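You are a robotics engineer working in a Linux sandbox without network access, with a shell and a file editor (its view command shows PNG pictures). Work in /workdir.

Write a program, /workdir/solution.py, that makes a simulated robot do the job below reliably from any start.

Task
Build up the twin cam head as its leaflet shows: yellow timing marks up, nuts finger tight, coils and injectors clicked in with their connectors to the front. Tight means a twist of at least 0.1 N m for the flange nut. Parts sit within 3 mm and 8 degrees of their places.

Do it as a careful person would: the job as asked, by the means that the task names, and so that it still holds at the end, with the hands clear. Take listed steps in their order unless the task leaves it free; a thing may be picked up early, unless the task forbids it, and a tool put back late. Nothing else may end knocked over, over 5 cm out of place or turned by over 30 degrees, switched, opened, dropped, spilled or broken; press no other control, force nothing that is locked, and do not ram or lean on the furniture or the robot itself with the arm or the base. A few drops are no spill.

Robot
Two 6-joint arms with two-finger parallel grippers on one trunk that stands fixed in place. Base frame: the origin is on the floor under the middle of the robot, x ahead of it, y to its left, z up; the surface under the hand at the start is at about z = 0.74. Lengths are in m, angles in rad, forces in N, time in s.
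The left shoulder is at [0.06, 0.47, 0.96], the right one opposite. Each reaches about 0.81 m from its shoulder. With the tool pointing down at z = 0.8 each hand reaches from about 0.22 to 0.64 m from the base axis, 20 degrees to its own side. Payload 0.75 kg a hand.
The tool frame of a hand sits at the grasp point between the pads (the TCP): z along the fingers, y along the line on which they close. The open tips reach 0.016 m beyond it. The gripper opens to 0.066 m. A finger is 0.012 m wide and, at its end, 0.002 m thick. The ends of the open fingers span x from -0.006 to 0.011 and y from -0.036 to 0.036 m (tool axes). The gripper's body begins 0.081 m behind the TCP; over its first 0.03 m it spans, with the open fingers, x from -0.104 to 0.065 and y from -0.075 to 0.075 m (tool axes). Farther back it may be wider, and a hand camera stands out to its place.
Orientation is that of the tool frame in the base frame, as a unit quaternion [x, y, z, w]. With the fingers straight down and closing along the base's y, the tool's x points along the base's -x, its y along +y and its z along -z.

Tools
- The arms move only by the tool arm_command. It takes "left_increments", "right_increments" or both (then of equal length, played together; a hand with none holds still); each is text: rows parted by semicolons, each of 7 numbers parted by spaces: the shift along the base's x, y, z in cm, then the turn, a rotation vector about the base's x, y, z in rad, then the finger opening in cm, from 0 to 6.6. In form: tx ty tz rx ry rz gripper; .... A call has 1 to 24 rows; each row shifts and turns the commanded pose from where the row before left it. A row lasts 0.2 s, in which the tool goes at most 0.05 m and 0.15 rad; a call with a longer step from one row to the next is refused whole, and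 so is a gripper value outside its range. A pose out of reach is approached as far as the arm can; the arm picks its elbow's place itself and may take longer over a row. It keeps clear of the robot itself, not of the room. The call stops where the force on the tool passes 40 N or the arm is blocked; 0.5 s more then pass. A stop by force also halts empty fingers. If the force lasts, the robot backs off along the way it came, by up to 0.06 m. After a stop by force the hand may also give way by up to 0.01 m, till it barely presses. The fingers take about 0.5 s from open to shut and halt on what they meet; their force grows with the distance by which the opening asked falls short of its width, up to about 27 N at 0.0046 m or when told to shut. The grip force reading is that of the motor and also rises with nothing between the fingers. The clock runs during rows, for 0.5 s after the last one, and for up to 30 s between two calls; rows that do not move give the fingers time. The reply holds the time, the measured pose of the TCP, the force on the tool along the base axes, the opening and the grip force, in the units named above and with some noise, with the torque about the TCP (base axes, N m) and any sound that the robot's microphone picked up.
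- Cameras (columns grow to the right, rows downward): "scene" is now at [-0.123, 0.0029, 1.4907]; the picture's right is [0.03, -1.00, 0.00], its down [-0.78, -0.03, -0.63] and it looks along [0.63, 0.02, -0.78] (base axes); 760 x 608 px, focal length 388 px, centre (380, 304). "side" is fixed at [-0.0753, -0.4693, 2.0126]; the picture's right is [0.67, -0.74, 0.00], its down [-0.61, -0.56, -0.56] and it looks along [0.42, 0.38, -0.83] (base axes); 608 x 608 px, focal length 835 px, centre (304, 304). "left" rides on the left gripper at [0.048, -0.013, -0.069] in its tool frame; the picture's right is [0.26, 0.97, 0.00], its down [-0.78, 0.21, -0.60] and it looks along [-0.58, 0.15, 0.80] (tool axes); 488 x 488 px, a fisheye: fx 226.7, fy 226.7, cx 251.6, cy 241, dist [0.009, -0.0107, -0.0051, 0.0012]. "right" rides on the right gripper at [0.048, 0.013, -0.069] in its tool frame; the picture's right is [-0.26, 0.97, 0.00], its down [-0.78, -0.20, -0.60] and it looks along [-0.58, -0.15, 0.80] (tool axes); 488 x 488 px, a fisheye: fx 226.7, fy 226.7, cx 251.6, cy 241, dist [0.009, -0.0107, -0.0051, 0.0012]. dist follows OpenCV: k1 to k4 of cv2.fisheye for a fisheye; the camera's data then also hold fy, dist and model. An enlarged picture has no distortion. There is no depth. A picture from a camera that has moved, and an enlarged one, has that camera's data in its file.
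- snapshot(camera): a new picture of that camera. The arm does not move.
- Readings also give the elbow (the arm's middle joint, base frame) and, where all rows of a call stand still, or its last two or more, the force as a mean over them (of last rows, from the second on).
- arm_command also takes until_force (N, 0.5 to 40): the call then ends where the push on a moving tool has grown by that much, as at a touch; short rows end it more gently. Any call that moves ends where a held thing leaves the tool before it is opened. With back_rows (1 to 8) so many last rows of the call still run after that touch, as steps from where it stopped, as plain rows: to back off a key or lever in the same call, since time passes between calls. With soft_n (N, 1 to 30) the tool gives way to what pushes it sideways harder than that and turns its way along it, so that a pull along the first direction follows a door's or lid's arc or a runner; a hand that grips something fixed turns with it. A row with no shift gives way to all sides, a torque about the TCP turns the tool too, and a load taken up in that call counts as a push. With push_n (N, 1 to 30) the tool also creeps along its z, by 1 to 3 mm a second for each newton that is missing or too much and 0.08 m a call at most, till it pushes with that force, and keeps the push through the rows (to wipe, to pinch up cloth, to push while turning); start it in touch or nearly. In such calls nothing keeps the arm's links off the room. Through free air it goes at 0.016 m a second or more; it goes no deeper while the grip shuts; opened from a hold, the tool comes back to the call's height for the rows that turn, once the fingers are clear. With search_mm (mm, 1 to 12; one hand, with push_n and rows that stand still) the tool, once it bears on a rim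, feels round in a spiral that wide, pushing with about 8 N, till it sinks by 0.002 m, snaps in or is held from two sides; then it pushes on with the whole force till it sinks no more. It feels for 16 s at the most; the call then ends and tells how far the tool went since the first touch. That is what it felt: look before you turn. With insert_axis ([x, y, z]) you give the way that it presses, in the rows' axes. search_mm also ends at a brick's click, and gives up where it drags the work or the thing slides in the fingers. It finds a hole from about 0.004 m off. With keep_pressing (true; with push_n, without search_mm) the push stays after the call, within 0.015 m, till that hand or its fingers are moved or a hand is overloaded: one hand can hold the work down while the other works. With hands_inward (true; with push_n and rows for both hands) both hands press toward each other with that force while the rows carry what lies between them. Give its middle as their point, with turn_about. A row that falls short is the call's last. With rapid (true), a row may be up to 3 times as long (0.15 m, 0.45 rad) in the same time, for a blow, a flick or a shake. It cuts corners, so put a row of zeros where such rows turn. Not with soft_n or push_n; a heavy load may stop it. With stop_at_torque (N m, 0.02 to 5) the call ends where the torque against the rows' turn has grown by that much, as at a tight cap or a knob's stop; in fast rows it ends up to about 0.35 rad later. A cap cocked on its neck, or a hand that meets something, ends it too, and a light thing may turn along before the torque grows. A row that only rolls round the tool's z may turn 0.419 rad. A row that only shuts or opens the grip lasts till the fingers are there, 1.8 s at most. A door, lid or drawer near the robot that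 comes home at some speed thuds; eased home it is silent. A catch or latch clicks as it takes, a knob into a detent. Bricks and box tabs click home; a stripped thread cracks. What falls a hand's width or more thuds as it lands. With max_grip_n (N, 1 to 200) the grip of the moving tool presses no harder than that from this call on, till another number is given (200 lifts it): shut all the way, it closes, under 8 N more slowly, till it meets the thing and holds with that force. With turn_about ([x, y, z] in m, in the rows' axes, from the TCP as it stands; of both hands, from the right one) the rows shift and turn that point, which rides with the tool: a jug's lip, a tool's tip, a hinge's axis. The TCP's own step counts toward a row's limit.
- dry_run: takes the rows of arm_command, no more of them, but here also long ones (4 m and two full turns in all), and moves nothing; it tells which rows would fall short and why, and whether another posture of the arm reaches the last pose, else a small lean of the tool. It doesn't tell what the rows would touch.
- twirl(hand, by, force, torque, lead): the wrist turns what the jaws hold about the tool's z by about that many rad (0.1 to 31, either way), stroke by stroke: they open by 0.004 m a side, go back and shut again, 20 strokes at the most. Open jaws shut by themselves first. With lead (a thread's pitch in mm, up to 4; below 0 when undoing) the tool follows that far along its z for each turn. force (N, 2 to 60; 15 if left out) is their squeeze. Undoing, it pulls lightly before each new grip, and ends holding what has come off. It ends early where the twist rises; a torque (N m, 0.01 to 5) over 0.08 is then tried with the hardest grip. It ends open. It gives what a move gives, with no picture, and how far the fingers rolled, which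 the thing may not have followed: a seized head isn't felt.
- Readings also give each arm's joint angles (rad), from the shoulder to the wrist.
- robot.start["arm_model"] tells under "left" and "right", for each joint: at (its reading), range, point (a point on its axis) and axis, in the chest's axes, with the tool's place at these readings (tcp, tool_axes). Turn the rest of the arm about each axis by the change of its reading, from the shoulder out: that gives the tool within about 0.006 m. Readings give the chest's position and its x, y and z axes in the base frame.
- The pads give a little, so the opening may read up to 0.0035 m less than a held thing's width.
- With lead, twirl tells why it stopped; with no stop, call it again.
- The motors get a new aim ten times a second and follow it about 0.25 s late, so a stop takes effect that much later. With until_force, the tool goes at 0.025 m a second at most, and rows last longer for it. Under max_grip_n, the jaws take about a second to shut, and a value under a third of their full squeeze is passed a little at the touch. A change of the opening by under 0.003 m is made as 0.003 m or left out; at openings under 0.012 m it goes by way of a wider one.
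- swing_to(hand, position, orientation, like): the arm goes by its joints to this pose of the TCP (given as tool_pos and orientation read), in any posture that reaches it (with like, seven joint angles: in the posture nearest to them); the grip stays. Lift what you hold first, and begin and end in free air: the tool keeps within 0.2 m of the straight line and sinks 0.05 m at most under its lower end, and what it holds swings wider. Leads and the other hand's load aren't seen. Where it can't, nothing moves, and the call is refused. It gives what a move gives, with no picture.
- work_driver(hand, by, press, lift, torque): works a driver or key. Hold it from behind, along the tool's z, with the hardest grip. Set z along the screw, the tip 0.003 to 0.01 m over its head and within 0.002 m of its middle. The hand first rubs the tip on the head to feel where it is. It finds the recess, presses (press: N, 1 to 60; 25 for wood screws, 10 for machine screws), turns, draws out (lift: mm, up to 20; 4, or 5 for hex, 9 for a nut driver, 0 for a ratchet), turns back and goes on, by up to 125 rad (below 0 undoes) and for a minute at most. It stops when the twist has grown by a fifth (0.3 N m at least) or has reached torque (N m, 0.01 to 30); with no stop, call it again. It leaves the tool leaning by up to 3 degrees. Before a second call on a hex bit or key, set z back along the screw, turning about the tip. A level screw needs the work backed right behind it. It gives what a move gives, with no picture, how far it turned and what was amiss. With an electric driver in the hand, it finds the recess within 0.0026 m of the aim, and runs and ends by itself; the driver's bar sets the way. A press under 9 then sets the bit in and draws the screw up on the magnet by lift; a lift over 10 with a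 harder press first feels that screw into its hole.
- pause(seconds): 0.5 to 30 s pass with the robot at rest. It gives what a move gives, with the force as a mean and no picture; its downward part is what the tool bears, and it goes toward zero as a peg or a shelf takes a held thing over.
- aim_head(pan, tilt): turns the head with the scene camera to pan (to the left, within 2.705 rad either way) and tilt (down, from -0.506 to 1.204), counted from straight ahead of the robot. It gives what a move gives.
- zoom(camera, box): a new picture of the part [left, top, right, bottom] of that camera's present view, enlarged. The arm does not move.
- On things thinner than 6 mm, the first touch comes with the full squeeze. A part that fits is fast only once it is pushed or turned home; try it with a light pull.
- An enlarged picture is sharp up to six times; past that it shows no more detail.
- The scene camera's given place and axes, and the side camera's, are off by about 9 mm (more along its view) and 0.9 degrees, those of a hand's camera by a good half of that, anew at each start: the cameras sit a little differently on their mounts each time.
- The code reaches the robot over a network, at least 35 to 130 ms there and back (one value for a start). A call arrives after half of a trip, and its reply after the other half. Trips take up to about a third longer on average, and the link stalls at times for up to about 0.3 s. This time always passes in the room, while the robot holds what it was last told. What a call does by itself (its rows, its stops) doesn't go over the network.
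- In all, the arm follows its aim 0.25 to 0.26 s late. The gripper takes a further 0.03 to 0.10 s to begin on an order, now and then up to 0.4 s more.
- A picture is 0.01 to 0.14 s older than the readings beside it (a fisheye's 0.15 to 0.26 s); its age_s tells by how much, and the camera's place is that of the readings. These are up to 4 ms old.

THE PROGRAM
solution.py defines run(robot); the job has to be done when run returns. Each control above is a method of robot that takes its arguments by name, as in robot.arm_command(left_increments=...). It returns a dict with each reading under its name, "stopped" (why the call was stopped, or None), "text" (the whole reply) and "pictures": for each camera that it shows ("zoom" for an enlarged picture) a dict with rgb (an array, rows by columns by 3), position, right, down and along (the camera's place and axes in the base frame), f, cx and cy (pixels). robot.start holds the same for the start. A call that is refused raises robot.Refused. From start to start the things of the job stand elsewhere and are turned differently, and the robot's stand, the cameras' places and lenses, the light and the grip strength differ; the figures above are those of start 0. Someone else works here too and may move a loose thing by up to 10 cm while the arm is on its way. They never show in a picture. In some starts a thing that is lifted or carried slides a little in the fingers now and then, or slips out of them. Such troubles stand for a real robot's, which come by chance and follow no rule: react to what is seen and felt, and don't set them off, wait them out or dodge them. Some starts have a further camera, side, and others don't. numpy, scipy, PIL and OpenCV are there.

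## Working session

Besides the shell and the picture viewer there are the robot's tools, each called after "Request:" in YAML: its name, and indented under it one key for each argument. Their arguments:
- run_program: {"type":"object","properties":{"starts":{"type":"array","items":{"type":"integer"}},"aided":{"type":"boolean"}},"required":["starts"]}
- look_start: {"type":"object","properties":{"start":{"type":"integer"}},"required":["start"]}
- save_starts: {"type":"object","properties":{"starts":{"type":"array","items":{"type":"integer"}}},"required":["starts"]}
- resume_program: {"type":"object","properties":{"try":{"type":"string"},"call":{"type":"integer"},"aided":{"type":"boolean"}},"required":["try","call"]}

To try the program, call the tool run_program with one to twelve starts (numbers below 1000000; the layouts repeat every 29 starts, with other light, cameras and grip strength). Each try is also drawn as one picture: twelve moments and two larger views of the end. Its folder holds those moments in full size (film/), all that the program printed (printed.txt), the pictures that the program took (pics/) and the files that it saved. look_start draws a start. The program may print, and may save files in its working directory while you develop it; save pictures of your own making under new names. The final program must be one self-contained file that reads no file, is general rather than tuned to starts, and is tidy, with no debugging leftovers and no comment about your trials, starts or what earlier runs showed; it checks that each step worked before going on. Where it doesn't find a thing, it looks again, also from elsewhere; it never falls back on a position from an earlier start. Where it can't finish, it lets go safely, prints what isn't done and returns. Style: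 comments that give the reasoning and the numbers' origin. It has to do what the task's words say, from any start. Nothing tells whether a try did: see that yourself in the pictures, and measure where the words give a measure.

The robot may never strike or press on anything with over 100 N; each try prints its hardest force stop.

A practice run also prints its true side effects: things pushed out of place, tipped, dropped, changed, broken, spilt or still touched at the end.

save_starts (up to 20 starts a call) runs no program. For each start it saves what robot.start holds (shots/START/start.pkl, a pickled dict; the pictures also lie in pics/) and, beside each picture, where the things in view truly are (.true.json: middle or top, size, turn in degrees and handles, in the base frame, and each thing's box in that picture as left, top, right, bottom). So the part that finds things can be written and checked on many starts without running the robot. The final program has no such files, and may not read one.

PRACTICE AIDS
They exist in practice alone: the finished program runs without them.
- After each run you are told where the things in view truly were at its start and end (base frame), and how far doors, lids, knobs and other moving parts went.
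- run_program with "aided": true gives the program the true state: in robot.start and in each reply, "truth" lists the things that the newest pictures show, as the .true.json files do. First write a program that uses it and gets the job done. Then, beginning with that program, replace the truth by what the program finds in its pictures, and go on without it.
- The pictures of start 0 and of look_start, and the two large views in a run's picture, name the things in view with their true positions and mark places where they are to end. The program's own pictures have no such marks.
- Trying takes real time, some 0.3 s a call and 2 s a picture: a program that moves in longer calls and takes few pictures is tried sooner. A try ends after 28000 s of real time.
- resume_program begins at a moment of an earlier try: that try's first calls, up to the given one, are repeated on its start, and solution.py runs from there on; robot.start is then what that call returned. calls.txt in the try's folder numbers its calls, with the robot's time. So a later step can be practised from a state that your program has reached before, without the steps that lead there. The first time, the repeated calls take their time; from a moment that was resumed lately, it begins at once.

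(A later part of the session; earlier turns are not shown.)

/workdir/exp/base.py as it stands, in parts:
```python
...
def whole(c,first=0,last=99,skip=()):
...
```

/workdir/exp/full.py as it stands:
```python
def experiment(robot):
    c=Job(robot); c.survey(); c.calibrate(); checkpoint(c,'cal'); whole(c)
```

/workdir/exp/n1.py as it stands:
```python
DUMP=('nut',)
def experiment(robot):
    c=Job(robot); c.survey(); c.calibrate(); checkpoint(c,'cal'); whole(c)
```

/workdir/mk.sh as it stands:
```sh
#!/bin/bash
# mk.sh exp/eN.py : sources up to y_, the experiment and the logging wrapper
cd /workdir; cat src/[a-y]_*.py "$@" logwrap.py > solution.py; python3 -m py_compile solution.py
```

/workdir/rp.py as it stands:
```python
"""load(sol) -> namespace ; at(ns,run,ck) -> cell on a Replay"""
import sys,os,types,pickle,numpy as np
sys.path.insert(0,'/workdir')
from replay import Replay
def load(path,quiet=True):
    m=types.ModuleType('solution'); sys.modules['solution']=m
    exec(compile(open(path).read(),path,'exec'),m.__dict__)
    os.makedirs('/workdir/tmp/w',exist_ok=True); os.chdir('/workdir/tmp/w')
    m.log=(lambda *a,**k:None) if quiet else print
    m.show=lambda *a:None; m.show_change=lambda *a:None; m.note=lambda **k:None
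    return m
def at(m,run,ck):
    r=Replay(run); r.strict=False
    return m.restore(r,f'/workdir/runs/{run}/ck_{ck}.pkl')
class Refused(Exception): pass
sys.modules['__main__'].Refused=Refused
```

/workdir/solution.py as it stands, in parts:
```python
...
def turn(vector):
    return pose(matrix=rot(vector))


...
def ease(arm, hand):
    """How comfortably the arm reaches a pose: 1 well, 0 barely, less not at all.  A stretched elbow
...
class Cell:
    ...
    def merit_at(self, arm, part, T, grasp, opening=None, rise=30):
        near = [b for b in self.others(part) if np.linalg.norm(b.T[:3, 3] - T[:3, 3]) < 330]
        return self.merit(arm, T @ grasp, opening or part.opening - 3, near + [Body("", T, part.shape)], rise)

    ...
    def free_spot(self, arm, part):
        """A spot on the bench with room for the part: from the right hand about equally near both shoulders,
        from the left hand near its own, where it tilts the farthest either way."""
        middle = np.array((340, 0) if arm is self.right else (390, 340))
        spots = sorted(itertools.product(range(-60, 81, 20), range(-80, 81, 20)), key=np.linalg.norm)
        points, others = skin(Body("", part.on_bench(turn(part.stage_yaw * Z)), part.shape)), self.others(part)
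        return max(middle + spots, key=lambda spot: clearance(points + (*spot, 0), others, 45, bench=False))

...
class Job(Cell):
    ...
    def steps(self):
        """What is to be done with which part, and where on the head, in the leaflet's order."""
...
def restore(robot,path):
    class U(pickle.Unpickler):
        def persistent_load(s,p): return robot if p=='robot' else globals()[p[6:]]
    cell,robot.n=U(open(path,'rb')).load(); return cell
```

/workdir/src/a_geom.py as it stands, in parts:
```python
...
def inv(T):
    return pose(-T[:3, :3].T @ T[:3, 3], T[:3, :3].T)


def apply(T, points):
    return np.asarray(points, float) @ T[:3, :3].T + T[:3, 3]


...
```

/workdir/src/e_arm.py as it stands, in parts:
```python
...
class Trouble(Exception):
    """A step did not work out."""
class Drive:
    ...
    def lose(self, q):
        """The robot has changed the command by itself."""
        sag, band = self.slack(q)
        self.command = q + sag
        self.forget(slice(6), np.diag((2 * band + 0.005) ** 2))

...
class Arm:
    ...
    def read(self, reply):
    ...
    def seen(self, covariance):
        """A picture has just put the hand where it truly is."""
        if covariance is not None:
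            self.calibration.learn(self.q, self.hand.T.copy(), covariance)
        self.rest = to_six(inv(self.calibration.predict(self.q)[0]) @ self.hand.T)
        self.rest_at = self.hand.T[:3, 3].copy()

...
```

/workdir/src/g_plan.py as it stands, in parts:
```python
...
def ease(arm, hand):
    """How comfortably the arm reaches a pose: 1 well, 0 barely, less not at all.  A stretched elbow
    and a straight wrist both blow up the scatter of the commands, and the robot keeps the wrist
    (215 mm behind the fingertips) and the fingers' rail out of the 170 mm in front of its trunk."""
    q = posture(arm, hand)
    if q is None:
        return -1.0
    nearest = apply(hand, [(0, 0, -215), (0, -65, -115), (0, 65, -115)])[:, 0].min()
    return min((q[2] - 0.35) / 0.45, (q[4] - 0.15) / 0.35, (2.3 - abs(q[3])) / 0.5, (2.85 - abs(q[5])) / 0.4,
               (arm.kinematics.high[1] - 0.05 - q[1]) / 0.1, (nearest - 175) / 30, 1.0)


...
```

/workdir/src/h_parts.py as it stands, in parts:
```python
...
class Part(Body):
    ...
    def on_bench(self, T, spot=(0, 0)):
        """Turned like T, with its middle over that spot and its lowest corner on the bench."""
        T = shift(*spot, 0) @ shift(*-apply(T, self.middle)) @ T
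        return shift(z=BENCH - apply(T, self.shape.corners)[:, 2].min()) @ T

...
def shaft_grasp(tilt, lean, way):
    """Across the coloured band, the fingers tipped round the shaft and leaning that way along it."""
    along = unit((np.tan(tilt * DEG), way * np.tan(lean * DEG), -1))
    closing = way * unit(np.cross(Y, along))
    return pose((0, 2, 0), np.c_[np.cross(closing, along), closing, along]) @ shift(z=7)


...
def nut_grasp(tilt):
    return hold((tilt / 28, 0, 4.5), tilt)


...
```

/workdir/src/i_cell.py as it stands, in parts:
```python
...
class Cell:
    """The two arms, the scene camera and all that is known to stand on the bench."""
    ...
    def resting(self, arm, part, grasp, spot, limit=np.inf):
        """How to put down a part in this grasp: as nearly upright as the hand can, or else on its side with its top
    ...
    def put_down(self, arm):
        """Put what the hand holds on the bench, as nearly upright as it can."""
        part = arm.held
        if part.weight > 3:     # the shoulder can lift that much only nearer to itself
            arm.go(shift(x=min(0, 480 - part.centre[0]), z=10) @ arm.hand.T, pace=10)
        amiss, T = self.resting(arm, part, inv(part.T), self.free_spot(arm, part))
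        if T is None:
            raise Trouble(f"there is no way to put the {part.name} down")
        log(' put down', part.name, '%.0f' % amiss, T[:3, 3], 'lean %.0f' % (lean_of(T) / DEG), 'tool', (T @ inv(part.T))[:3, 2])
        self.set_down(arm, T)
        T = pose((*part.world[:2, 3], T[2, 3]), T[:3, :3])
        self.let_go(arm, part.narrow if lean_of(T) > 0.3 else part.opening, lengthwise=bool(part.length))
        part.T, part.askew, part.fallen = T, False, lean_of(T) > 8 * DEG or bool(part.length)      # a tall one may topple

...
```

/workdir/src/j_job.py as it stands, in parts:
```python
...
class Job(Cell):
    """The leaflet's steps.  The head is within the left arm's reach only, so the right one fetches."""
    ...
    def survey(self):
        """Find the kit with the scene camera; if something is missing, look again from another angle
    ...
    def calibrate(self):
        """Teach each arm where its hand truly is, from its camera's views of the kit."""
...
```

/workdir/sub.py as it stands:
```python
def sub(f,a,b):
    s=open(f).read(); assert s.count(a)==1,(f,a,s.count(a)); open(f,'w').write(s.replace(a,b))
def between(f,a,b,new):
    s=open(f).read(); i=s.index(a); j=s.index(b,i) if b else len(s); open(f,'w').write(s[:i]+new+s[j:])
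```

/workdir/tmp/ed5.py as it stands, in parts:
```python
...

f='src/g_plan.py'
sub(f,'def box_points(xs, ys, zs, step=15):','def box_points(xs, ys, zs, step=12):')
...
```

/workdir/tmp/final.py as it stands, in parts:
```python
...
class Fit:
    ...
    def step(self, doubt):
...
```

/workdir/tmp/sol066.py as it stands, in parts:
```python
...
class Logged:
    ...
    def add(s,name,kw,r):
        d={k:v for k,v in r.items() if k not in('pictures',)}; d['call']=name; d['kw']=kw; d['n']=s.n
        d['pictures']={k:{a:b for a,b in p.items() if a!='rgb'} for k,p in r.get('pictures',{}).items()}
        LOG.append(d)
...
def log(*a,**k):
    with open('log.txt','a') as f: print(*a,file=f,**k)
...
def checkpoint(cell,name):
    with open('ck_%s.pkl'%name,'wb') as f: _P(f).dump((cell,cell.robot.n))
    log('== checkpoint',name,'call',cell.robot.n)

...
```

```bash
cd /workdir && ./mk.sh exp/base.py exp/n1.py; sed -n 1,134p src/i_cell.py | grep -v '^$' | sed -n 22,125p; sed -n 134,148p src/h_parts.py
```

```text
        for arm in arms:
            side = 1 if arm is self.left else -1
            goal = pose((270, 30 + side * 590, 980), aim(0))
            if np.linalg.norm(difference(goal, arm.hand.T)[:3]) > 40:
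                travel(arm, goal, self.others())
    # -- choosing poses
    def merit(self, arm, hand, opening, obstacles, rise=30):
        """1 for a pose that is easy to reach and has 4 mm of room, less for a worse one."""
        askew = abs(wrap(arm.kinematics.bearing(hand[:3, 3]) - azimuth_of(hand)))
        if askew > 140 * DEG:
            return -9.0
        least = min(ease(arm, shift(z=z) @ hand) for z in {0, rise})
        if least > 0:
            room = clearance(apply(hand, hand_points(arm, opening)), obstacles, 4) / 4
            least = least * room if room > 0 else room
        return least - 0.1 * askew * abs(least)
    def merit_at(self, arm, part, T, grasp, opening=None, rise=30):
        near = [b for b in self.others(part) if np.linalg.norm(b.T[:3, 3] - T[:3, 3]) < 330]
        return self.merit(arm, T @ grasp, opening or part.opening - 3, near + [Body("", T, part.shape)], rise)
    def best_turn(self, arm, part, T, grasp):
        """The best of the ways to have the part at T in this grasp, and its merit."""
        merits = [self.merit_at(arm, part, T @ S, grasp) for S in part.turns]
        return T @ part.turns[np.argmax(merits)], max(merits)
    def best_grasp(self, arm, part, places, grasps):
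        """The grasp that serves best at all these places of the part; earlier ones are preferred."""
        best, choice = -np.inf, None
        for k, grasp in enumerate(grasps):
            worst = np.inf
            for T in places:
                if worst > best:
                    worst = min(worst, self.best_turn(arm, part, T, grasp)[1] - 0.15 * k / len(grasps))
            if worst > best:
                best, choice = worst, grasp
        if grasps: log(' grasp', part.name, arm.side, 'merit %.2f' % best, 'tool', choice[:3, 2], choice[:3, 3])
        return choice, best
    def free_spot(self, arm, part):
        """A spot on the bench with room for the part: from the right hand about equally near both shoulders,
        from the left hand near its own, where it tilts the farthest either way."""
        middle = np.array((340, 0) if arm is self.right else (390, 340))
        spots = sorted(itertools.product(range(-60, 81, 20), range(-80, 81, 20)), key=np.linalg.norm)
        points, others = skin(Body("", part.on_bench(turn(part.stage_yaw * Z)), part.shape)), self.others(part)
        return max(middle + spots, key=lambda spot: clearance(points + (*spot, 0), others, 45, bench=False))
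    def resting(self, arm, part, grasp, spot, limit=np.inf):
        """How to put down a part in this grasp: as nearly upright as the hand can, or else on its side with its top
        away from the arm, whence it is the easiest to right.  Returns the degrees still amiss, and the pose."""
        keel, options = part.keel(grasp), []
        for lean, sign, off in itertools.product(part.leans, (1, -1), range(-180, 180, 20)):
            if part.waists and lean > 45:
                yaw, amiss = arm.kinematics.bearing(np.r_[spot, 0]) + np.pi * (sign < 0), lean + 0.3 * abs(off)
            else:
                yaw, amiss = part.stage_yaw + yaw_of(keel), lean + 0.45 * abs(wrap(off, 360 / len(part.turns)))
            if (lean or sign > 0) and amiss < limit:
                T = turn((yaw + off * DEG) * Z) @ turn(part.pitch * X) @ turn(sign * lean * DEG * Y) @ inv(keel)
                options.append((amiss, T))
        best = (limit, None)
        for amiss, T in sorted(options, key=lambda option: option[0]):
            if amiss < best[0] and (T @ grasp)[2, 2] < -0.5:
                T = part.on_bench(T, spot)
                merit = self.merit_at(arm, part, T, grasp, part.narrow * (lean_of(T) > 0.3))
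                if merit > 0.08:
                    best = min(best, (amiss + 50 * max(0, 0.6 - merit), T), key=lambda option: option[0])
        return best
    def approach(self, arm, part, grasp, opening):
        """The least merit on the way into this grasp, at that opening."""
        least = 1.0
        for back in (0, 12, 28, 50):
            if least > 0:
                least = min(least, self.merit_at(arm, part, part.T, inv(part.T) @ backed(part.T @ grasp, back), opening - 1.5, 0))
        return least
    def righting_move(self, part):
        """The arm, the grasp and the opening that get a part the farthest towards where the left hand can take it.
        In a tight place that counts less than a safe grasp, and after a miss it tries one that is unlike that."""
        grasps = [g for g in part.righting_grasps() if (part.T @ g)[2, 2] < -0.55 and abs((part.T @ g)[2, 1]) < 0.72]
        best, options = (np.inf, None, None), []
        for arm, grasp in itertools.product((self.left, self.right), grasps):
            merit = self.approach(arm, part, grasp, part.narrow)
            if merit > 0.05:
                risk = 150 * max(0, 0.55 - merit) + 30 * (part.T @ grasp)[2, 1] ** 2
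                risk += sum(40 / (1 + np.sum((difference(part.T @ grasp, T) / np.repeat((20, 0.3), 3)) ** 2)) for T in part.tried)
                options.append((risk - 2 * np.clip(apply(inv(grasp), part.middle) @ -Z, 0, 3), arm, grasp))
        spots = {arm: self.free_spot(arm, part) for arm in (self.left, self.right)}
        for risk, arm, grasp in sorted(options, key=lambda option: option[0]):
            if risk < best[0]:
                amiss, T = self.resting(arm, part, grasp, spots[arm], best[0] - risk)
                if T is not None and np.linalg.norm(difference(T, part.T) / np.repeat((30, 0.3), 3)) > 1:
                    best = (risk + amiss, arm, grasp)
        _, arm, grasp = best
        if arm is None:
            raise Trouble(f"no hand can get at the {part.name}")
        log(' righting', part.name, arm.side, '%.0f' % best[0], len(grasps), len(options), 'merit %.2f' % self.approach(arm, part, grasp, part.narrow), 'tool', (part.T @ grasp)[:3, 2], 'closing', (part.T @ grasp)[:3, 1], 'at', grasp[:3, 3], 'lean %.0f' % (lean_of(part.T) / DEG))
        return arm, grasp, max((part.opening, part.narrow), key=lambda opening: self.approach(arm, part, grasp, opening))
    # -- looking

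class Camshaft(Part):
    name, shape, widths, opening, weight = "camshaft", camshaft_shape(), (21,), 34, 6.0
    height, axis = 10.5, Y
    pitch = 4 * DEG         # it lies on its sprocket and its last cam
    rolls, leans, swerve = [turn(angle * DEG * Y) for angle in range(0, 360, 20)], range(0, 121, 10), 100
    slopes, narrow, crisp = (-22, 26), 30, 0.33
    lying, gripped, plain = (2, 2, 1, 0.01, 0.08, 0.02), (1, 1, 1, 0.04, 0.04, 0.02), 0.55
    fetch = [shaft_grasp(tilt, lean, 1) for tilt in (46, 41, 36) for lean in (0, 5, 10)]
    fit = [shaft_grasp(tilt, lean, -1) for tilt in (40, 36, 32, 28) for lean in (0, 5, 10)]

    def agrees(self, view):
        """Whether the timing mark is at its place.  It is the sprocket's one bright tooth, 12 degrees wide;
        the others only glint.  Glare may bleach it, so its hue is no help."""
        angles = np.arange(-180, 180, 2) * DEG
```

```bash
cd /workdir && grep -n "def shaft_grasp" -A5 src/h_parts.py; cat > tmp/cs.py <<'E'
import sys,glob; sys.path.insert(0,'/workdir')
from rp import *
m=load('/workdir/solution.py'); np.set_printoptions(precision=2,suppress=True,linewidth=200)
class R: pass
for s in (54,24,26):
    c=m.restore(R(),f'/workdir/runs/076_start{s}/ck_s08.pkl'); a=c.right; p=c.steps()[9][1]
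    spot=p.on_bench(m.turn(p.stage_yaw*m.Z)@m.turn(p.pitch*m.X),c.free_spot(a,p)); print(s,p.T[:3,3],spot[:3,3],[b.T[:2,3] for b in c.bridges])
    for t in (56,51,46,41,36,31):
        print(t,' | '.join('%5.2f %5.2f (e %5.2f)'%(c.merit_at(a,p,p.T,g),c.merit_at(a,p,spot,g),m.ease(a,spot@g)) for g in [m.shaft_grasp(t,l,1) for l in (0,5,10)]))
E
python3 tmp/cs.py
```

```text
128:def shaft_grasp(tilt, lean, way):
129-    """Across the coloured band, the fingers tipped round the shaft and leaning that way along it."""
130-    along = unit((np.tan(tilt * DEG), way * np.tan(lean * DEG), -1))
131-    closing = way * unit(np.cross(Y, along))
132-    return pose((0, 2, 0), np.c_[np.cross(closing, along), closing, along]) @ shift(z=7)
133-
54 [ 678.52 -197.53  773.41] [280.    58.36 759.93] [array([377.51, -25.15]), array([ 554.29, -144.88])]
56  0.45 -2.32 (e -2.25) |  0.26 -2.31 (e -2.24) |  0.17 -2.29 (e -2.22)
51  0.80 -1.95 (e -1.89) |  0.60 -1.94 (e -1.88) |  0.41 -1.91 (e -1.86)
46  0.88 -1.54 (e -1.49) |  0.67 -1.53 (e -1.48) |  0.45 -1.50 (e -1.45)
41  0.88 -1.08 (e -1.05) |  0.86 -1.07 (e -1.04) |  0.64 -1.04 (e -1.01)
36  0.59 -0.60 (e -0.58) |  0.88 -0.58 (e -0.57) |  0.88 -0.55 (e -0.53)
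31  0.07 -0.22 (e -0.21) |  0.48 -0.21 (e -0.21) |  0.78 -0.20 (e -0.19)
24 [ 697.47 -186.44  773.36] [300.    -1.64 759.93] [array([404.14, -45.38]), array([ 571.09, -146.16])]
56  0.71 -1.64 (e -1.58) |  0.46 -1.63 (e -1.57) |  0.25 -1.61 (e -1.55)
51  0.73 -1.27 (e -1.22) |  0.53 -1.26 (e -1.21) |  0.34 -1.24 (e -1.19)
46  0.84 -0.85 (e -0.82) |  0.62 -0.84 (e -0.81) |  0.40 -0.82 (e -0.78)
41  0.88 -0.40 (e -0.38) |  0.82 -0.39 (e -0.37) |  0.61 -0.36 (e -0.34)
36  0.79  0.09 (e  0.09) |  0.88  0.10 (e  0.10) |  0.88  0.13 (e  0.13)
31  0.29  0.44 (e  0.46) |  0.67  0.44 (e  0.46) |  0.88  0.46 (e  0.48)
26 [ 675.53 -187.12  773.47] [280.    18.36 759.93] [array([387.76,   1.73]), array([ 550.06, -134.5 ])]
56  0.61 -2.32 (e -2.25) |  0.50 -2.31 (e -2.24) |  0.28 -2.29 (e -2.22)
51  0.82 -1.95 (e -1.89) |  0.62 -1.94 (e -1.88) |  0.42 -1.92 (e -1.86)
46  0.89 -1.54 (e -1.49) |  0.71 -1.53 (e -1.48) |  0.49 -1.50 (e -1.45)
41  0.89 -1.09 (e -1.05) |  0.89 -1.08 (e -1.04) |  0.70 -1.05 (e -1.01)
36  0.55 -0.60 (e -0.58) |  0.87 -0.59 (e -0.57) |  0.89 -0.55 (e -0.53)
31 -0.01 -0.22 (e -0.21) |  0.42 -0.21 (e -0.21) |  0.73 -0.20 (e -0.19)
```

```bash
cd /workdir && python3 - <<'E'
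import glob,pickle,numpy as np,re
from scipy.spatial.transform import Rotation as Ro
np.set_printoptions(precision=0,suppress=True,linewidth=200)
ok=[];seen=set()
for p in sorted(glob.glob('runs/0[67]*/log.pkl')):
    if p[5:8]<'064': continue
    for d in pickle.load(open(p,'rb')):
        if d['call']!='arm_command': continue
        s='left' if 'left_increments' in d['kw'] else 'right'
        R=Ro.from_quat(d[s+'_orientation']).as_matrix(); t=np.array(d[s+'_tool_pos'])*1000
        P=(np.array([(0,0,-215),(0,-65,-115),(0,65,-115)])+(5.5,0,15.5))@R.T+t
        if 'out of reach' in d['text']:
            k=(p,d['n']//15)
            if k not in seen: print(p[5:-8],d['n'],s,t,P[:,0],P[np.argmin(P[:,0])],d['text'][d['text'].index('out of reach'):][:60].replace('\n',' '))
            seen.add(k)
        elif abs(P[np.argmin(P[:,0]),1])<120: ok.append((P[0,0],P[1:,0].min()))
ok=np.array(ok); print(np.sort(ok[:,0])[:200:10],np.sort(ok[:,1])[:200:10])
E
```

```text
067_start121 133 left [633. 100. 846.] [563. 541. 653.] [541. 125. 916.] out of reach, approached as far as the arm can: row 1 (row 1
067_start127 329 left [294.  21. 806.] [167. 181. 281.] [167.  35. 958.] out of reach, approached as far as the arm can: row 22 (row 
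067_start127 330 left [295.  21. 806.] [167. 182. 281.] [167.  35. 959.] out of reach, approached as far as the arm can: row 1 (row 1
067_start127 391 left [297.   3. 801.] [174. 185. 287.] [174.   6. 958.] out of reach, approached as far as the arm can: row 1 (row 1
076_start24 375 right [290.  -3. 787.] [197. 301. 186.] [186. -34. 837.] out of reach, approached as far as the arm can: row 1 (row 1
076_start54 407 right [279.  76. 778.] [210. 299. 192.] [192.   7. 823.] out of reach, approached as far as the arm can: row 1 (row 1
[165. 175. 177. 179. 181. 182. 183. 185. 186. 187. 187. 187. 188. 188. 188. 189. 189. 190. 190. 191.] [173. 186. 190. 192. 194. 196. 199. 200. 201. 202. 202. 202. 203. 203. 203. 204. 204. 204. 204. 205.]
```

```bash
cd /workdir && python3 - <<'E'
from sub import *
sub('src/g_plan.py','''(215 mm behind the fingertips) and the fingers' rail out of the 170 mm in front of its trunk."""''','''(215 mm behind the fingertips) out of the 175 mm in front of its trunk, and the fingers' rail 15 mm more."""''')
sub('src/g_plan.py','''nearest = apply(hand, [(0, 0, -215), (0, -65, -115), (0, 65, -115)])[:, 0].min()''','''nearest = np.min(apply(hand, [(0, 0, -215), (0, -65, -115), (0, 65, -115)])[:, 0] - (0, 15, 15))''')
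E
cat > exp/r3.py <<'E'
def experiment(robot):
    c=restore(robot,'/workdir/runs/076_start25/ck_s12.pkl'); CELL[0]=c; step,nut,seat=c.steps()[13]
    for a in (c.left,c.right): a.read(robot.start); a.drive.lose(a.q)
    a=c.left; nut.home=nut.T; nut.parent=a.hand; nut.T=inv(nut_grasp(34)); a.held=nut; nut.ready=True; a.opening=0
    try: step(nut,seat)
    except Trouble as t: log('TROUBLE',t); print(t)
    whole(c,13,13)
E
./mk.sh exp/base.py exp/r3.py; rm -rf runs/076_start16/pics
```

```text
(no output)
```

Request:
resume_program:
  try: "073_start25"
  call: 787
  aided: true

```text
start 25: the program ran to its end; ended at 1845 s after 165 calls; force stops 0; side effects: none; picture: runs/077_start25/film.png
truly, at the start (base frame, m): bucket tappet middle [0.525, 0.325, 0.755], turned -90.0 degrees; bucket tappet middle [0.525, 0.377, 0.755], turned -90.0 degrees; bucket tappet middle [0.525, 0.429, 0.755], turned -90.0 degrees; bucket tappet middle [0.525, 0.481, 0.755], turned -90.0 degrees; bucket tappet middle [0.581, 0.325, 0.755], turned -90.0 degrees; bucket tappet middle [0.581, 0.377, 0.755], turned -90.0 degrees; bucket tappet middle [0.581, 0.429, 0.755], turned -90.0 degrees; bucket tappet middle [0.581, 0.481, 0.755], turned -90.0 degrees; blue banded camshaft middle [0.619, -0.18, 0.773], turned -90.0 degrees; red banded camshaft middle [0.683, -0.18, 0.773], turned -90.0 degrees; bearing bridge middle [0.559, -0.132, 0.749], turned 2.0 degrees; bearing bridge middle [0.382, -0.013, 0.749], turned -30.0 degrees; flange nut middle [0.468, -0.13, 0.746], turned -107.0 degrees; flange nut middle [0.428, -0.185, 0.746], turned -74.0 degrees; flange nut middle [0.552, -0.268, 0.746], turned -102.0 degrees; flange nut middle [0.488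, -0.184, 0.746], turned -122.0 degrees
truly, at the end (base frame, m): bucket tappet middle [0.55, 0.063, 0.823], turned -90.0 degrees; bucket tappet middle [0.55, 0.099, 0.823], turned -165.0 degrees; bucket tappet middle [0.55, 0.151, 0.823], turned -120.0 degrees; bucket tappet middle [0.55, 0.187, 0.823], turned -164.0 degrees; bucket tappet middle [0.64, 0.063, 0.823], turned -90.0 degrees; bucket tappet middle [0.64, 0.099, 0.823], turned 180.0 degrees; bucket tappet middle [0.64, 0.151, 0.823], turned -75.0 degrees; bucket tappet middle [0.64, 0.187, 0.823], turned -89.0 degrees; blue banded camshaft middle [0.55, 0.131, 0.85], turned -90.0 degrees; red banded camshaft middle [0.64, 0.13, 0.85], turned -90.0 degrees; bearing bridge middle [0.594, 0.22, 0.859], turned 90.0 degrees; bearing bridge middle [0.596, 0.03, 0.859], turned 90.0 degrees; flange nut middle [0.525, 0.03, 0.875], turned 150.0 degrees; flange nut middle [0.665, 0.03, 0.875], turned 106.0 degrees; flange nut middle [0.552, -0.268, 0.746], turned -102.0 degrees; flange nut middle [0.488, -0.184, 0.746], turned -122.0 degrees
the nut has slid in the fingers
ALL DONE []
```

```bash
cd /workdir && grep -v "sighted\|seam" runs/077_start25/log.txt | cut -c1-140 | head -48; rm -rf runs/077_start25/pics; ./mk.sh exp/base.py exp/full.py
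```

```text
 strokes (np.float64(0.9464999999999999), 32) 105.0
 grasp nut left merit inf tool [ 0.53  0.   -0.85] [4.54 0.   6.62]
   guess 0 0.29
   guess 1 0.44
   guess 2 0.47
   guess 3 0.58
   guess 4 0.49
   guess 5 0.86
  [v001]  look nut marks 0.67 part 0.86 0.81 [ -5.39   0.19   2.53  -0.95  -1.15 -10.19] hand [-0.18  0.09  0.17 -0.11 -0.06 -0.05]
TROUBLE the nut has slid in the fingers
===== fit_nut [-70. -95. 136.] attempt 0 t 1496.6 call 748
 put down nut 18 [390.2  338.89 741.27] lean 10 tool [ 0.14 -0.67 -0.73]
   guess 0 0.80
  [v002]  look nut marks 0.68 part 0.78 0.76 [-0.25 -0.04 -0.02 -0.3  -0.04  0.24] hand [ 0.04  0.17 -0.19  0.1  -0.04 -0.02]
   lower [-0.15  2.66  4.16 -0.08  0.8  -0.05] 2.9
   lower [ 0.66  2.51  1.76 -0.09  0.24 -0.27] 2.3
   lower [ 1.53  2.39 -0.05 -0.19  0.11  0.18] 5.0
   lower [ 1.92  2.07 -0.53 -0.29  0.34 -0.13] 8.2
   changed injector [639.29 478.94 774.55] 0.93
  [v003]  spot injector 0.75 [ 5.48 -0.26  0.01 -0.68  0.78 -0.41]
   changed injector [639.5  432.96 774.51] 0.64
  [v004]  spot injector 0.62 [ 5.38 -0.35  0.09 -0.24 -0.15 -0.33]
   changed coil [639.15 379.36 796.08] 0.83
  [v005]  spot coil 0.87 [ 5.04 -0.7   0.09  0.04 -0.24 -0.25]
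   changed coil [639.74 319.49 796.1 ] 0.81
  [v006]  spot coil 0.84 [ 4.95 -0.78  0.12 -0.04 -0.36 -0.22]
   changed nut [391.92 342.07 747.67] 0.74
   changed nut [ 545.82 -274.95  746.5 ] 1.00
  [v007]  spot nut 0.68 [ 2.95 -2.23  0.03 -0.01 -0.    1.44]
   changed nut [ 481.69 -191.41  746.5 ] 1.00
  [v008]  spot nut 0.63 [ 2.98 -2.02  0.03 -0.01 -0.   -1.09]
== checkpoint case769 call 769
   [site778]   trials 0.67 0.14 0.05 0.05 0.41 0.08 0.05 0.11
  [v009]   site [390.02 336.5  754.  ] 22 -> 0.68 [392.12 340.61 746.44] lean 0
  FOUND nut 0.68 False [392.12 340.61 746.3 ] z [0. 0. 1.] ('v010', array([401., 348., 746.]), [(array([401., 349., 746.]), 0, -118.0), (arr
 strokes (np.float64(0.9464999999999999), 32) 105.0
 grasp nut left merit inf tool [ 0.53  0.   -0.85] [4.54 0.   6.62]
 grasp nut left merit 0.82 tool [ 0.53  0.   -0.85] [4.54 0.   6.62]
 grasp nut left merit 0.82 tool [ 0.53  0.   -0.85] [4.54 0.   6.62]
   guess 0 0.77
  [v011]  look nut marks 0.73 part 0.77 0.74 [ 0.65  0.5  -0.02 -0.03  0.06 -0.32] hand [ 0.25 -0.12 -0.11  0.04 -0.01  0.02]
  at [-0.54  0.86  1.29  0.37  0.54  0.5 ]
  grip 12.1 [0.03 0.74 1.42 0.37 0.4  0.36] 32.7
  lifted [-0.51  0.18 26.13  0.24  0.73  0.36] [ 2.8 -3.2 -5.2] t 1561.2 call 790
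   guess 0 0.75
  [v012]  look nut marks 0.67 part 0.75 0.74 [ 0.04 -0.02  0.25  0.08 -0.1   0.48] hand [-0.07  0.01  0.04 -0.05 -0.06 -0.04]
  go miss [-0.49 -1.2   0.96 -0.14  0.05 -0.01]
   poised [-0.27  0.19  1.14]
```

```bash
cd /workdir && python3 - <<'E'
from sub import *
sub('src/i_cell.py','''        amiss, T = self.resting(arm, part, inv(part.T), self.free_spot(arm, part))
        if T is None:''','''        amiss, T = self.resting(arm, part, inv(part.T), self.free_spot(arm, part))
        if part.ready and part.fetch and amiss > 10:        # a flat grasp does better where the right hand leaves things
            farther = self.resting(arm, part, inv(part.T), self.free_spot(self.right, part), amiss - 10)[1]
            T = T if farther is None else farther
        if T is None:''')
E
cat > exp/n2.py <<'E'
def experiment(robot):
    _cg=Cell.check_grip; count={}
    def cg(self,arm,doubts):
        _cg(self,arm,doubts); p=arm.held
        if p in self.nuts:
            k=self.nuts.index(p); count[k]=count.get(k,0)+1
            if (k,count[k]) in ((0,2),(2,1)): p.ready=False; raise Trouble('forced')
    Cell.check_grip=cg
    c=Job(robot); c.survey(); c.calibrate(); checkpoint(c,'cal'); whole(c)
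E
./mk.sh exp/base.py exp/n2.py
```

```text
(no output)
```

Request:
run_program:
  starts: [83,53,55,44,46,48,49,50,105]

```text
start 83: the program ran to its end; ended at 2944 s after 1511 calls; force stops 2, the hardest at 40 N; side effects: none; picture: runs/078_start83/film.png
truly, at the start (base frame, m): bucket tappet middle [0.525, 0.325, 0.755], turned -90.0 degrees; bucket tappet middle [0.525, 0.377, 0.755], turned -90.0 degrees; bucket tappet middle [0.525, 0.429, 0.755], turned -90.0 degrees; bucket tappet middle [0.525, 0.481, 0.755], turned -90.0 degrees; bucket tappet middle [0.581, 0.325, 0.755], turned -90.0 degrees; bucket tappet middle [0.581, 0.377, 0.755], turned -90.0 degrees; bucket tappet middle [0.581, 0.429, 0.755], turned -90.0 degrees; bucket tappet middle [0.581, 0.481, 0.755], turned -90.0 degrees; blue banded camshaft middle [0.619, -0.18, 0.773], turned -90.0 degrees; red banded camshaft middle [0.683, -0.18, 0.773], turned -90.0 degrees; bearing bridge middle [0.559, -0.132, 0.749], turned 2.0 degrees; bearing bridge middle [0.382, -0.013, 0.749], turned -30.0 degrees; flange nut middle [0.468, -0.13, 0.746], turned -107.0 degrees; flange nut middle [0.428, -0.185, 0.746], turned -74.0 degrees; flange nut middle [0.552, -0.268, 0.746], turned -102.0 degrees; flange nut middle [0.488, -0.184, 0.746], turned -122.0 degrees
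truly, at the end (base frame, m): bucket tappet middle [0.55, 0.063, 0.823], turned -89.0 degrees; bucket tappet middle [0.55, 0.099, 0.823], turned -165.0 degrees; bucket tappet middle [0.55, 0.151, 0.823], turned -120.0 degrees; bucket tappet middle [0.55, 0.187, 0.823], turned -164.0 degrees; bucket tappet middle [0.64, 0.063, 0.823], turned -90.0 degrees; bucket tappet middle [0.64, 0.099, 0.823], turned -178.0 degrees; bucket tappet middle [0.64, 0.151, 0.823], turned -75.0 degrees; bucket tappet middle [0.64, 0.187, 0.823], turned -90.0 degrees; blue banded camshaft middle [0.55, 0.13, 0.85], turned -90.0 degrees; red banded camshaft middle [0.64, 0.13, 0.85], turned -90.0 degrees; bearing bridge middle [0.595, 0.22, 0.859], turned 90.0 degrees; bearing bridge middle [0.596, 0.03, 0.859], turned 90.0 degrees; flange nut middle [0.525, 0.03, 0.875], turned -88.0 degrees; flange nut middle [0.665, 0.03, 0.875], turned -11.0 degrees; flange nut middle [0.525, 0.22, 0.875], turned -15.0 degrees; flange nut middle [0.665, 0.22, 0.875], turned -61.0 degrees
ALL DONE []

start 53: the program ran to its end; ended at 2971 s after 1501 calls; force stops 1, the hardest at 40 N; side effects: none; picture: runs/078_start53/film.png
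truly, at the start (base frame, m): bucket tappet middle [0.525, 0.325, 0.755], turned -90.0 degrees; bucket tappet middle [0.525, 0.377, 0.755], turned -90.0 degrees; bucket tappet middle [0.525, 0.429, 0.755], turned -90.0 degrees; bucket tappet middle [0.525, 0.481, 0.755], turned -90.0 degrees; bucket tappet middle [0.581, 0.325, 0.755], turned -90.0 degrees; bucket tappet middle [0.581, 0.377, 0.755], turned -90.0 degrees; bucket tappet middle [0.581, 0.429, 0.755], turned -90.0 degrees; bucket tappet middle [0.581, 0.481, 0.755], turned -90.0 degrees; blue banded camshaft middle [0.619, -0.18, 0.773], turned -90.0 degrees; red banded camshaft middle [0.683, -0.18, 0.773], turned -90.0 degrees; bearing bridge middle [0.557, -0.145, 0.749], turned 1.0 degrees; bearing bridge middle [0.39, -0.044, 0.749], turned 15.0 degrees; flange nut middle [0.502, -0.195, 0.746], turned -87.0 degrees; flange nut middle [0.599, -0.346, 0.746], turned -119.0 degrees; flange nut middle [0.467, -0.256, 0.746], turned -106.0 degrees; flange nut middle [0.444, -0.331, 0.746], turned -72.0 degrees
truly, at the end (base frame, m): bucket tappet middle [0.55, 0.063, 0.823], turned -167.0 degrees; bucket tappet middle [0.55, 0.099, 0.823], turned -89.0 degrees; bucket tappet middle [0.55, 0.151, 0.823], turned -119.0 degrees; bucket tappet middle [0.55, 0.187, 0.823], turned -177.0 degrees; bucket tappet middle [0.64, 0.063, 0.823], turned -90.0 degrees; bucket tappet middle [0.64, 0.099, 0.823], turned -106.0 degrees; bucket tappet middle [0.64, 0.151, 0.823], turned -149.0 degrees; bucket tappet middle [0.64, 0.187, 0.823], turned -105.0 degrees; blue banded camshaft middle [0.55, 0.13, 0.85], turned -90.0 degrees; red banded camshaft middle [0.64, 0.13, 0.85], turned -90.0 degrees; bearing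 bridge middle [0.596, 0.22, 0.859], turned 90.0 degrees; bearing bridge middle [0.596, 0.03, 0.859], turned 90.0 degrees; flange nut middle [0.665, 0.22, 0.875], turned 120.0 degrees; flange nut middle [0.525, 0.22, 0.875], turned -14.0 degrees; flange nut middle [0.525, 0.03, 0.875], turned 32.0 degrees; flange nut middle [0.665, 0.03, 0.875], turned -12.0 degrees
ALL DONE []

start 55: the program ran to its end; ended at 3651 s after 2054 calls; force stops 0; side effects: twin tappet3 on the floor; picture: runs/078_start55/film.png
truly, at the start (base frame, m): bucket tappet middle [0.525, 0.325, 0.755], turned -90.0 degrees; bucket tappet middle [0.525, 0.377, 0.755], turned -90.0 degrees; bucket tappet middle [0.525, 0.429, 0.755], turned -90.0 degrees; bucket tappet middle [0.525, 0.481, 0.755], turned -90.0 degrees; bucket tappet middle [0.581, 0.325, 0.755], turned -90.0 degrees; bucket tappet middle [0.581, 0.377, 0.755], turned -90.0 degrees; bucket tappet middle [0.581, 0.429, 0.755], turned -90.0 degrees; bucket tappet middle [0.581, 0.481, 0.755], turned -90.0 degrees; blue banded camshaft middle [0.619, -0.18, 0.773], turned -90.0 degrees; red banded camshaft middle [0.683, -0.18, 0.773], turned -90.0 degrees; bearing bridge middle [0.558, -0.133, 0.749], turned 4.0 degrees; bearing bridge middle [0.395, 0.003, 0.749], turned -22.0 degrees; flange nut middle [0.456, -0.134, 0.746], turned -119.0 degrees; flange nut middle [0.498, -0.196, 0.746], turned -66.0 degrees; flange nut middle [0.468, -0.285, 0.746], turned -98.0 degrees; flange nut middle [0.56, -0.32, 0.746], turned -102.0 degrees
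truly, at the end (base frame, m): bucket tappet middle [0.55, 0.063, 0.823], turned -89.0 degrees; bucket tappet middle [0.55, 0.099, 0.823], turned -151.0 degrees; bucket tappet middle [0.55, 0.151, 0.823], turned -120.0 degrees; bucket tappet middle [-0.405, 0.857, 0.014], turned -56.0 degrees; bucket tappet middle [0.64, 0.063, 0.823], turned -90.0 degrees; bucket tappet middle [0.64, 0.099, 0.823], turned -176.0 degrees; bucket tappet middle [0.64, 0.151, 0.823], turned -145.0 degrees; bucket tappet middle [0.64, 0.187, 0.823], turned -129.0 degrees; blue banded camshaft middle [0.55, 0.131, 0.85], turned -90.0 degrees; red banded camshaft middle [0.64, 0.13, 0.85], turned -90.0 degrees; bearing bridge middle [0.595, 0.22, 0.859], turned 90.0 degrees; bearing bridge middle [0.596, 0.03, 0.859], turned 90.0 degrees; flange nut middle [0.665, 0.03, 0.875], turned 108.0 degrees; flange nut middle [0.665, 0.22, 0.875], turned 4.0 degrees; flange nut middle [0.525, 0.03, 0.875], turned -26.0 degrees; flange nut middle [0.525, 0.22, 0.875], turned 48.0 degrees
FAILED 7 the tappet could not be fitted
NOT DONE [7]

start 44: the program ran to its end; ended at 4606 s after 2562 calls; force stops 0; side effects: none; picture: runs/078_start44/film.png
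truly, at the start (base frame, m): bucket tappet middle [0.525, 0.325, 0.755], turned -90.0 degrees; bucket tappet middle [0.525, 0.377, 0.755], turned -90.0 degrees; bucket tappet middle [0.525, 0.429, 0.755], turned -90.0 degrees; bucket tappet middle [0.525, 0.481, 0.755], turned -90.0 degrees; bucket tappet middle [0.581, 0.325, 0.755], turned -90.0 degrees; bucket tappet middle [0.581, 0.377, 0.755], turned -90.0 degrees; bucket tappet middle [0.581, 0.429, 0.755], turned -90.0 degrees; bucket tappet middle [0.581, 0.481, 0.755], turned -90.0 degrees; blue banded camshaft middle [0.619, -0.18, 0.773], turned -90.0 degrees; red banded camshaft middle [0.683, -0.18, 0.773], turned -90.0 degrees; bearing bridge middle [0.546, -0.137, 0.749], turned -2.0 degrees; bearing bridge middle [0.408, -0.003, 0.749], turned 34.0 degrees; flange nut middle [0.433, -0.166, 0.746], turned -92.0 degrees; flange nut middle [0.665, -0.34, 0.746], turned -113.0 degrees; flange nut middle [0.452, -0.248, 0.746], turned -83.0 degrees; flange nut middle [0.404, -0.29, 0.746], turned -85.0 degrees
truly, at the end (base frame, m): bucket tappet middle [0.55, 0.063, 0.823], turned -86.0 degrees; bucket tappet middle [0.55, 0.099, 0.823], turned -91.0 degrees; bucket tappet middle [0.55, 0.151, 0.823], turned -120.0 degrees; bucket tappet middle [0.22, 0.7, 0.754], turned 131.0 degrees; bucket tappet middle [0.64, 0.063, 0.823], turned -90.0 degrees; bucket tappet middle [0.64, 0.099, 0.823], turned -176.0 degrees; bucket tappet middle [0.64, 0.151, 0.823], turned -72.0 degrees; bucket tappet middle [0.64, 0.187, 0.823], turned -135.0 degrees; blue banded camshaft middle [0.55, 0.13, 0.85], turned -90.0 degrees; red banded camshaft middle [0.64, 0.13, 0.85], turned -90.0 degrees; bearing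 bridge middle [0.596, 0.22, 0.859], turned 90.0 degrees; bearing bridge middle [0.596, 0.03, 0.859], turned 90.0 degrees; flange nut middle [0.525, 0.03, 0.875], turned -89.0 degrees; flange nut middle [0.525, 0.22, 0.875], turned -13.0 degrees; flange nut middle [0.665, 0.22, 0.875], turned 3.0 degrees; flange nut middle [0.665, 0.03, 0.875], turned -135.0 degrees
FAILED 7 the tappet could not be fitted
NOT DONE [7]

start 46: the program ran to its end; ended at 2644 s after 1376 calls; force stops 0; side effects: none; picture: runs/078_start46/film.png
truly, at the start (base frame, m): bucket tappet middle [0.525, 0.325, 0.755], turned -90.0 degrees; bucket tappet middle [0.525, 0.377, 0.755], turned -90.0 degrees; bucket tappet middle [0.525, 0.428, 0.755], turned -101.0 degrees; bucket tappet middle [0.525, 0.481, 0.755], turned -90.0 degrees; bucket tappet middle [0.581, 0.325, 0.755], turned -90.0 degrees; bucket tappet middle [0.581, 0.377, 0.755], turned -90.0 degrees; bucket tappet middle [0.581, 0.429, 0.755], turned -90.0 degrees; bucket tappet middle [0.581, 0.481, 0.755], turned -90.0 degrees; blue banded camshaft middle [0.619, -0.18, 0.773], turned -90.0 degrees; red banded camshaft middle [0.683, -0.18, 0.773], turned -90.0 degrees; bearing bridge middle [0.442, -0.073, 0.749], turned 11.0 degrees; bearing bridge middle [0.503, -0.11, 0.749], turned -8.0 degrees; flange nut middle [0.561, -0.132, 0.746], turned -104.0 degrees; flange nut middle [0.529, -0.342, 0.746], turned -95.0 degrees; flange nut middle [0.382, -0.178, 0.746], turned -84.0 degrees; flange nut middle [0.482, -0.316, 0.746], turned -130.0 degrees
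truly, at the end (base frame, m): bucket tappet middle [0.55, 0.063, 0.823], turned -91.0 degrees; bucket tappet middle [0.55, 0.099, 0.823], turned -165.0 degrees; bucket tappet middle [0.55, 0.151, 0.823], turned -131.0 degrees; bucket tappet middle [0.55, 0.187, 0.823], turned -165.0 degrees; bucket tappet middle [0.64, 0.063, 0.823], turned -90.0 degrees; bucket tappet middle [0.64, 0.099, 0.823], turned -179.0 degrees; bucket tappet middle [0.64, 0.151, 0.823], turned -74.0 degrees; bucket tappet middle [0.64, 0.187, 0.823], turned -91.0 degrees; blue banded camshaft middle [0.55, 0.13, 0.85], turned -90.0 degrees; red banded camshaft middle [0.64, 0.13, 0.85], turned -90.0 degrees; bearing bridge middle [0.595, 0.03, 0.859], turned 90.0 degrees; bearing bridge middle [0.595, 0.22, 0.859], turned 90.0 degrees; flange nut middle [0.525, 0.22, 0.875], turned -11.0 degrees; flange nut middle [0.665, 0.22, 0.875], turned 3.0 degrees; flange nut middle [0.665, 0.03, 0.875], turned -66.0 degrees; flange nut middle [0.525, 0.03, 0.875], turned -87.0 degrees
ALL DONE []

start 48: the program ran to its end; ended at 2606 s after 1384 calls; force stops 0; side effects: none; picture: runs/078_start48/film.png
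truly, at the start (base frame, m): bucket tappet middle [0.525, 0.325, 0.755], turned -90.0 degrees; bucket tappet middle [0.525, 0.377, 0.755], turned -90.0 degrees; bucket tappet middle [0.525, 0.429, 0.755], turned -90.0 degrees; bucket tappet middle [0.525, 0.481, 0.755], turned -90.0 degrees; bucket tappet middle [0.581, 0.325, 0.755], turned -90.0 degrees; bucket tappet middle [0.581, 0.377, 0.755], turned -90.0 degrees; bucket tappet middle [0.581, 0.429, 0.755], turned -90.0 degrees; bucket tappet middle [0.581, 0.481, 0.755], turned -90.0 degrees; blue banded camshaft middle [0.619, -0.18, 0.773], turned -90.0 degrees; red banded camshaft middle [0.683, -0.18, 0.773], turned -90.0 degrees; bearing bridge middle [0.558, -0.145, 0.749], turned -5.0 degrees; bearing bridge middle [0.48, -0.121, 0.749], turned -15.0 degrees; flange nut middle [0.55, -0.253, 0.746], turned -88.0 degrees; flange nut middle [0.45, -0.278, 0.746], turned -108.0 degrees; flange nut middle [0.418, -0.229, 0.746], turned -104.0 degrees; flange nut middle [0.623, -0.345, 0.746], turned -58.0 degrees
truly, at the end (base frame, m): bucket tappet middle [0.55, 0.063, 0.823], turned -90.0 degrees; bucket tappet middle [0.55, 0.099, 0.823], turned -163.0 degrees; bucket tappet middle [0.55, 0.151, 0.823], turned -120.0 degrees; bucket tappet middle [0.55, 0.187, 0.823], turned -165.0 degrees; bucket tappet middle [0.64, 0.063, 0.823], turned -90.0 degrees; bucket tappet middle [0.64, 0.099, 0.823], turned -106.0 degrees; bucket tappet middle [0.64, 0.151, 0.823], turned -150.0 degrees; bucket tappet middle [0.64, 0.187, 0.823], turned -120.0 degrees; blue banded camshaft middle [0.55, 0.13, 0.85], turned -90.0 degrees; red banded camshaft middle [0.64, 0.13, 0.85], turned -90.0 degrees; bearing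 bridge middle [0.595, 0.22, 0.859], turned 90.0 degrees; bearing bridge middle [0.596, 0.03, 0.859], turned 90.0 degrees; flange nut middle [0.665, 0.22, 0.875], turned -177.0 degrees; flange nut middle [0.525, 0.03, 0.875], turned 34.0 degrees; flange nut middle [0.665, 0.03, 0.875], turned 170.0 degrees; flange nut middle [0.525, 0.22, 0.875], turned 51.0 degrees
ALL DONE []

start 49: the program ran to its end; ended at 2611 s after 1417 calls; force stops 0; side effects: none; picture: runs/078_start49/film.png
truly, at the start (base frame, m): bucket tappet middle [0.525, 0.325, 0.755], turned -90.0 degrees; bucket tappet middle [0.525, 0.377, 0.755], turned -90.0 degrees; bucket tappet middle [0.525, 0.429, 0.755], turned -90.0 degrees; bucket tappet middle [0.525, 0.481, 0.755], turned -90.0 degrees; bucket tappet middle [0.581, 0.325, 0.755], turned -90.0 degrees; bucket tappet middle [0.581, 0.377, 0.755], turned -93.0 degrees; bucket tappet middle [0.581, 0.429, 0.755], turned -90.0 degrees; bucket tappet middle [0.581, 0.481, 0.755], turned -90.0 degrees; blue banded camshaft middle [0.619, -0.18, 0.773], turned -90.0 degrees; red banded camshaft middle [0.683, -0.18, 0.773], turned -90.0 degrees; bearing bridge middle [0.548, -0.145, 0.749], turned 1.0 degrees; bearing bridge middle [0.427, -0.029, 0.749], turned 9.0 degrees; flange nut middle [0.431, -0.262, 0.746], turned -77.0 degrees; flange nut middle [0.475, -0.26, 0.746], turned -90.0 degrees; flange nut middle [0.493, -0.223, 0.746], turned -85.0 degrees; flange nut middle [0.383, -0.174, 0.746], turned -72.0 degrees
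truly, at the end (base frame, m): bucket tappet middle [0.55, 0.063, 0.823], turned -91.0 degrees; bucket tappet middle [0.55, 0.099, 0.823], turned -179.0 degrees; bucket tappet middle [0.55, 0.151, 0.823], turned -119.0 degrees; bucket tappet middle [0.55, 0.187, 0.823], turned -179.0 degrees; bucket tappet middle [0.64, 0.063, 0.823], turned -90.0 degrees; bucket tappet middle [0.64, 0.099, 0.823], turned -138.0 degrees; bucket tappet middle [0.64, 0.151, 0.823], turned -75.0 degrees; bucket tappet middle [0.64, 0.187, 0.823], turned -90.0 degrees; blue banded camshaft middle [0.55, 0.131, 0.85], turned -90.0 degrees; red banded camshaft middle [0.64, 0.13, 0.85], turned -90.0 degrees; bearing bridge middle [0.595, 0.22, 0.859], turned 90.0 degrees; bearing bridge middle [0.596, 0.03, 0.859], turned 90.0 degrees; flange nut middle [0.525, 0.03, 0.875], turned 93.0 degrees; flange nut middle [0.665, 0.22, 0.875], turned -6.0 degrees; flange nut middle [0.525, 0.22, 0.875], turned 48.0 degrees; flange nut middle [0.665, 0.03, 0.875], turned 41.0 degrees
ALL DONE []

start 50: the program ran to its end; ended at 3856 s after 2095 calls; force stops 1, the hardest at 40 N; side effects: none; picture: runs/078_start50/film.png
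truly, at the start (base frame, m): bucket tappet middle [0.525, 0.325, 0.755], turned -90.0 degrees; bucket tappet middle [0.525, 0.377, 0.755], turned -90.0 degrees; bucket tappet middle [0.525, 0.429, 0.755], turned -90.0 degrees; bucket tappet middle [0.525, 0.481, 0.755], turned -90.0 degrees; bucket tappet middle [0.581, 0.325, 0.755], turned -90.0 degrees; bucket tappet middle [0.581, 0.377, 0.755], turned -90.0 degrees; bucket tappet middle [0.581, 0.429, 0.755], turned -90.0 degrees; bucket tappet middle [0.581, 0.481, 0.755], turned -90.0 degrees; blue banded camshaft middle [0.619, -0.18, 0.773], turned -90.0 degrees; red banded camshaft middle [0.683, -0.18, 0.773], turned -90.0 degrees; bearing bridge middle [0.461, -0.144, 0.749], turned 1.0 degrees; bearing bridge middle [0.512, -0.145, 0.749], turned -3.0 degrees; flange nut middle [0.557, -0.157, 0.746], turned -71.0 degrees; flange nut middle [0.553, -0.334, 0.746], turned -80.0 degrees; flange nut middle [0.542, -0.27, 0.746], turned -94.0 degrees; flange nut middle [0.46, -0.328, 0.746], turned -56.0 degrees
truly, at the end (base frame, m): bucket tappet middle [0.55, 0.063, 0.823], turned -89.0 degrees; bucket tappet middle [0.55, 0.099, 0.823], turned -166.0 degrees; bucket tappet middle [0.55, 0.151, 0.823], turned -119.0 degrees; bucket tappet middle [0.55, 0.187, 0.823], turned -165.0 degrees; bucket tappet middle [0.64, 0.063, 0.823], turned -91.0 degrees; bucket tappet middle [0.64, 0.099, 0.823], turned -134.0 degrees; bucket tappet middle [0.64, 0.151, 0.823], turned -155.0 degrees; bucket tappet middle [0.64, 0.187, 0.823], turned -120.0 degrees; blue banded camshaft middle [0.55, 0.13, 0.85], turned -90.0 degrees; red banded camshaft middle [0.64, 0.13, 0.85], turned -90.0 degrees; bearing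 bridge middle [0.596, 0.03, 0.859], turned 90.0 degrees; bearing bridge middle [0.595, 0.22, 0.859], turned 90.0 degrees; flange nut middle [0.525, 0.22, 0.875], turned 49.0 degrees; flange nut middle [0.665, 0.22, 0.875], turned 4.0 degrees; flange nut middle [0.525, 0.03, 0.875], turned 93.0 degrees; flange nut middle [0.665, 0.03, 0.875], turned -73.0 degrees
ALL DONE []

start 105: the program ran to its end; ended at 3157 s after 1726 calls; force stops 6, the hardest at 64 N; side effects: none; picture: runs/078_start105/film.png
truly, at the start (base frame, m): bucket tappet middle [0.525, 0.325, 0.755], turned -90.0 degrees; bucket tappet middle [0.525, 0.377, 0.755], turned -90.0 degrees; bucket tappet middle [0.525, 0.429, 0.755], turned -90.0 degrees; bucket tappet middle [0.525, 0.481, 0.755], turned -90.0 degrees; bucket tappet middle [0.581, 0.325, 0.755], turned -90.0 degrees; bucket tappet middle [0.581, 0.377, 0.755], turned -90.0 degrees; bucket tappet middle [0.581, 0.429, 0.755], turned -90.0 degrees; bucket tappet middle [0.581, 0.481, 0.755], turned -90.0 degrees; blue banded camshaft middle [0.619, -0.18, 0.773], turned -90.0 degrees; red banded camshaft middle [0.683, -0.18, 0.773], turned -90.0 degrees; bearing bridge middle [0.547, -0.111, 0.749], turned 3.0 degrees; bearing bridge middle [0.425, -0.031, 0.749], turned 15.0 degrees; flange nut middle [0.459, -0.206, 0.746], turned -95.0 degrees; flange nut middle [0.446, -0.293, 0.746], turned -59.0 degrees; flange nut middle [0.502, -0.242, 0.746], turned -70.0 degrees; flange nut middle [0.528, -0.3, 0.746], turned -114.0 degrees
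truly, at the end (base frame, m): bucket tappet middle [0.55, 0.063, 0.823], turned -105.0 degrees; bucket tappet middle [0.55, 0.099, 0.823], turned -90.0 degrees; bucket tappet middle [0.55, 0.151, 0.823], turned -117.0 degrees; bucket tappet middle [0.55, 0.187, 0.823], turned 180.0 degrees; bucket tappet middle [0.64, 0.063, 0.823], turned -88.0 degrees; bucket tappet middle [0.64, 0.099, 0.823], turned -106.0 degrees; bucket tappet middle [0.64, 0.151, 0.823], turned -147.0 degrees; bucket tappet middle [0.64, 0.187, 0.823], turned -104.0 degrees; blue banded camshaft middle [0.55, 0.13, 0.85], turned -90.0 degrees; red banded camshaft middle [0.64, 0.13, 0.85], turned -90.0 degrees; bearing bridge middle [0.595, 0.22, 0.859], turned 90.0 degrees; bearing bridge middle [0.595, 0.03, 0.859], turned 90.0 degrees; flange nut middle [0.525, 0.03, 0.875], turned 39.0 degrees; flange nut middle [0.788, -0.3, 0.748], turned 124.0 degrees; flange nut middle [0.665, 0.22, 0.875], turned -179.0 degrees; flange nut middle [0.525, 0.22, 0.875], turned -15.0 degrees
FAILED 12 the nut could not be fitted
NOT DONE [12]
```

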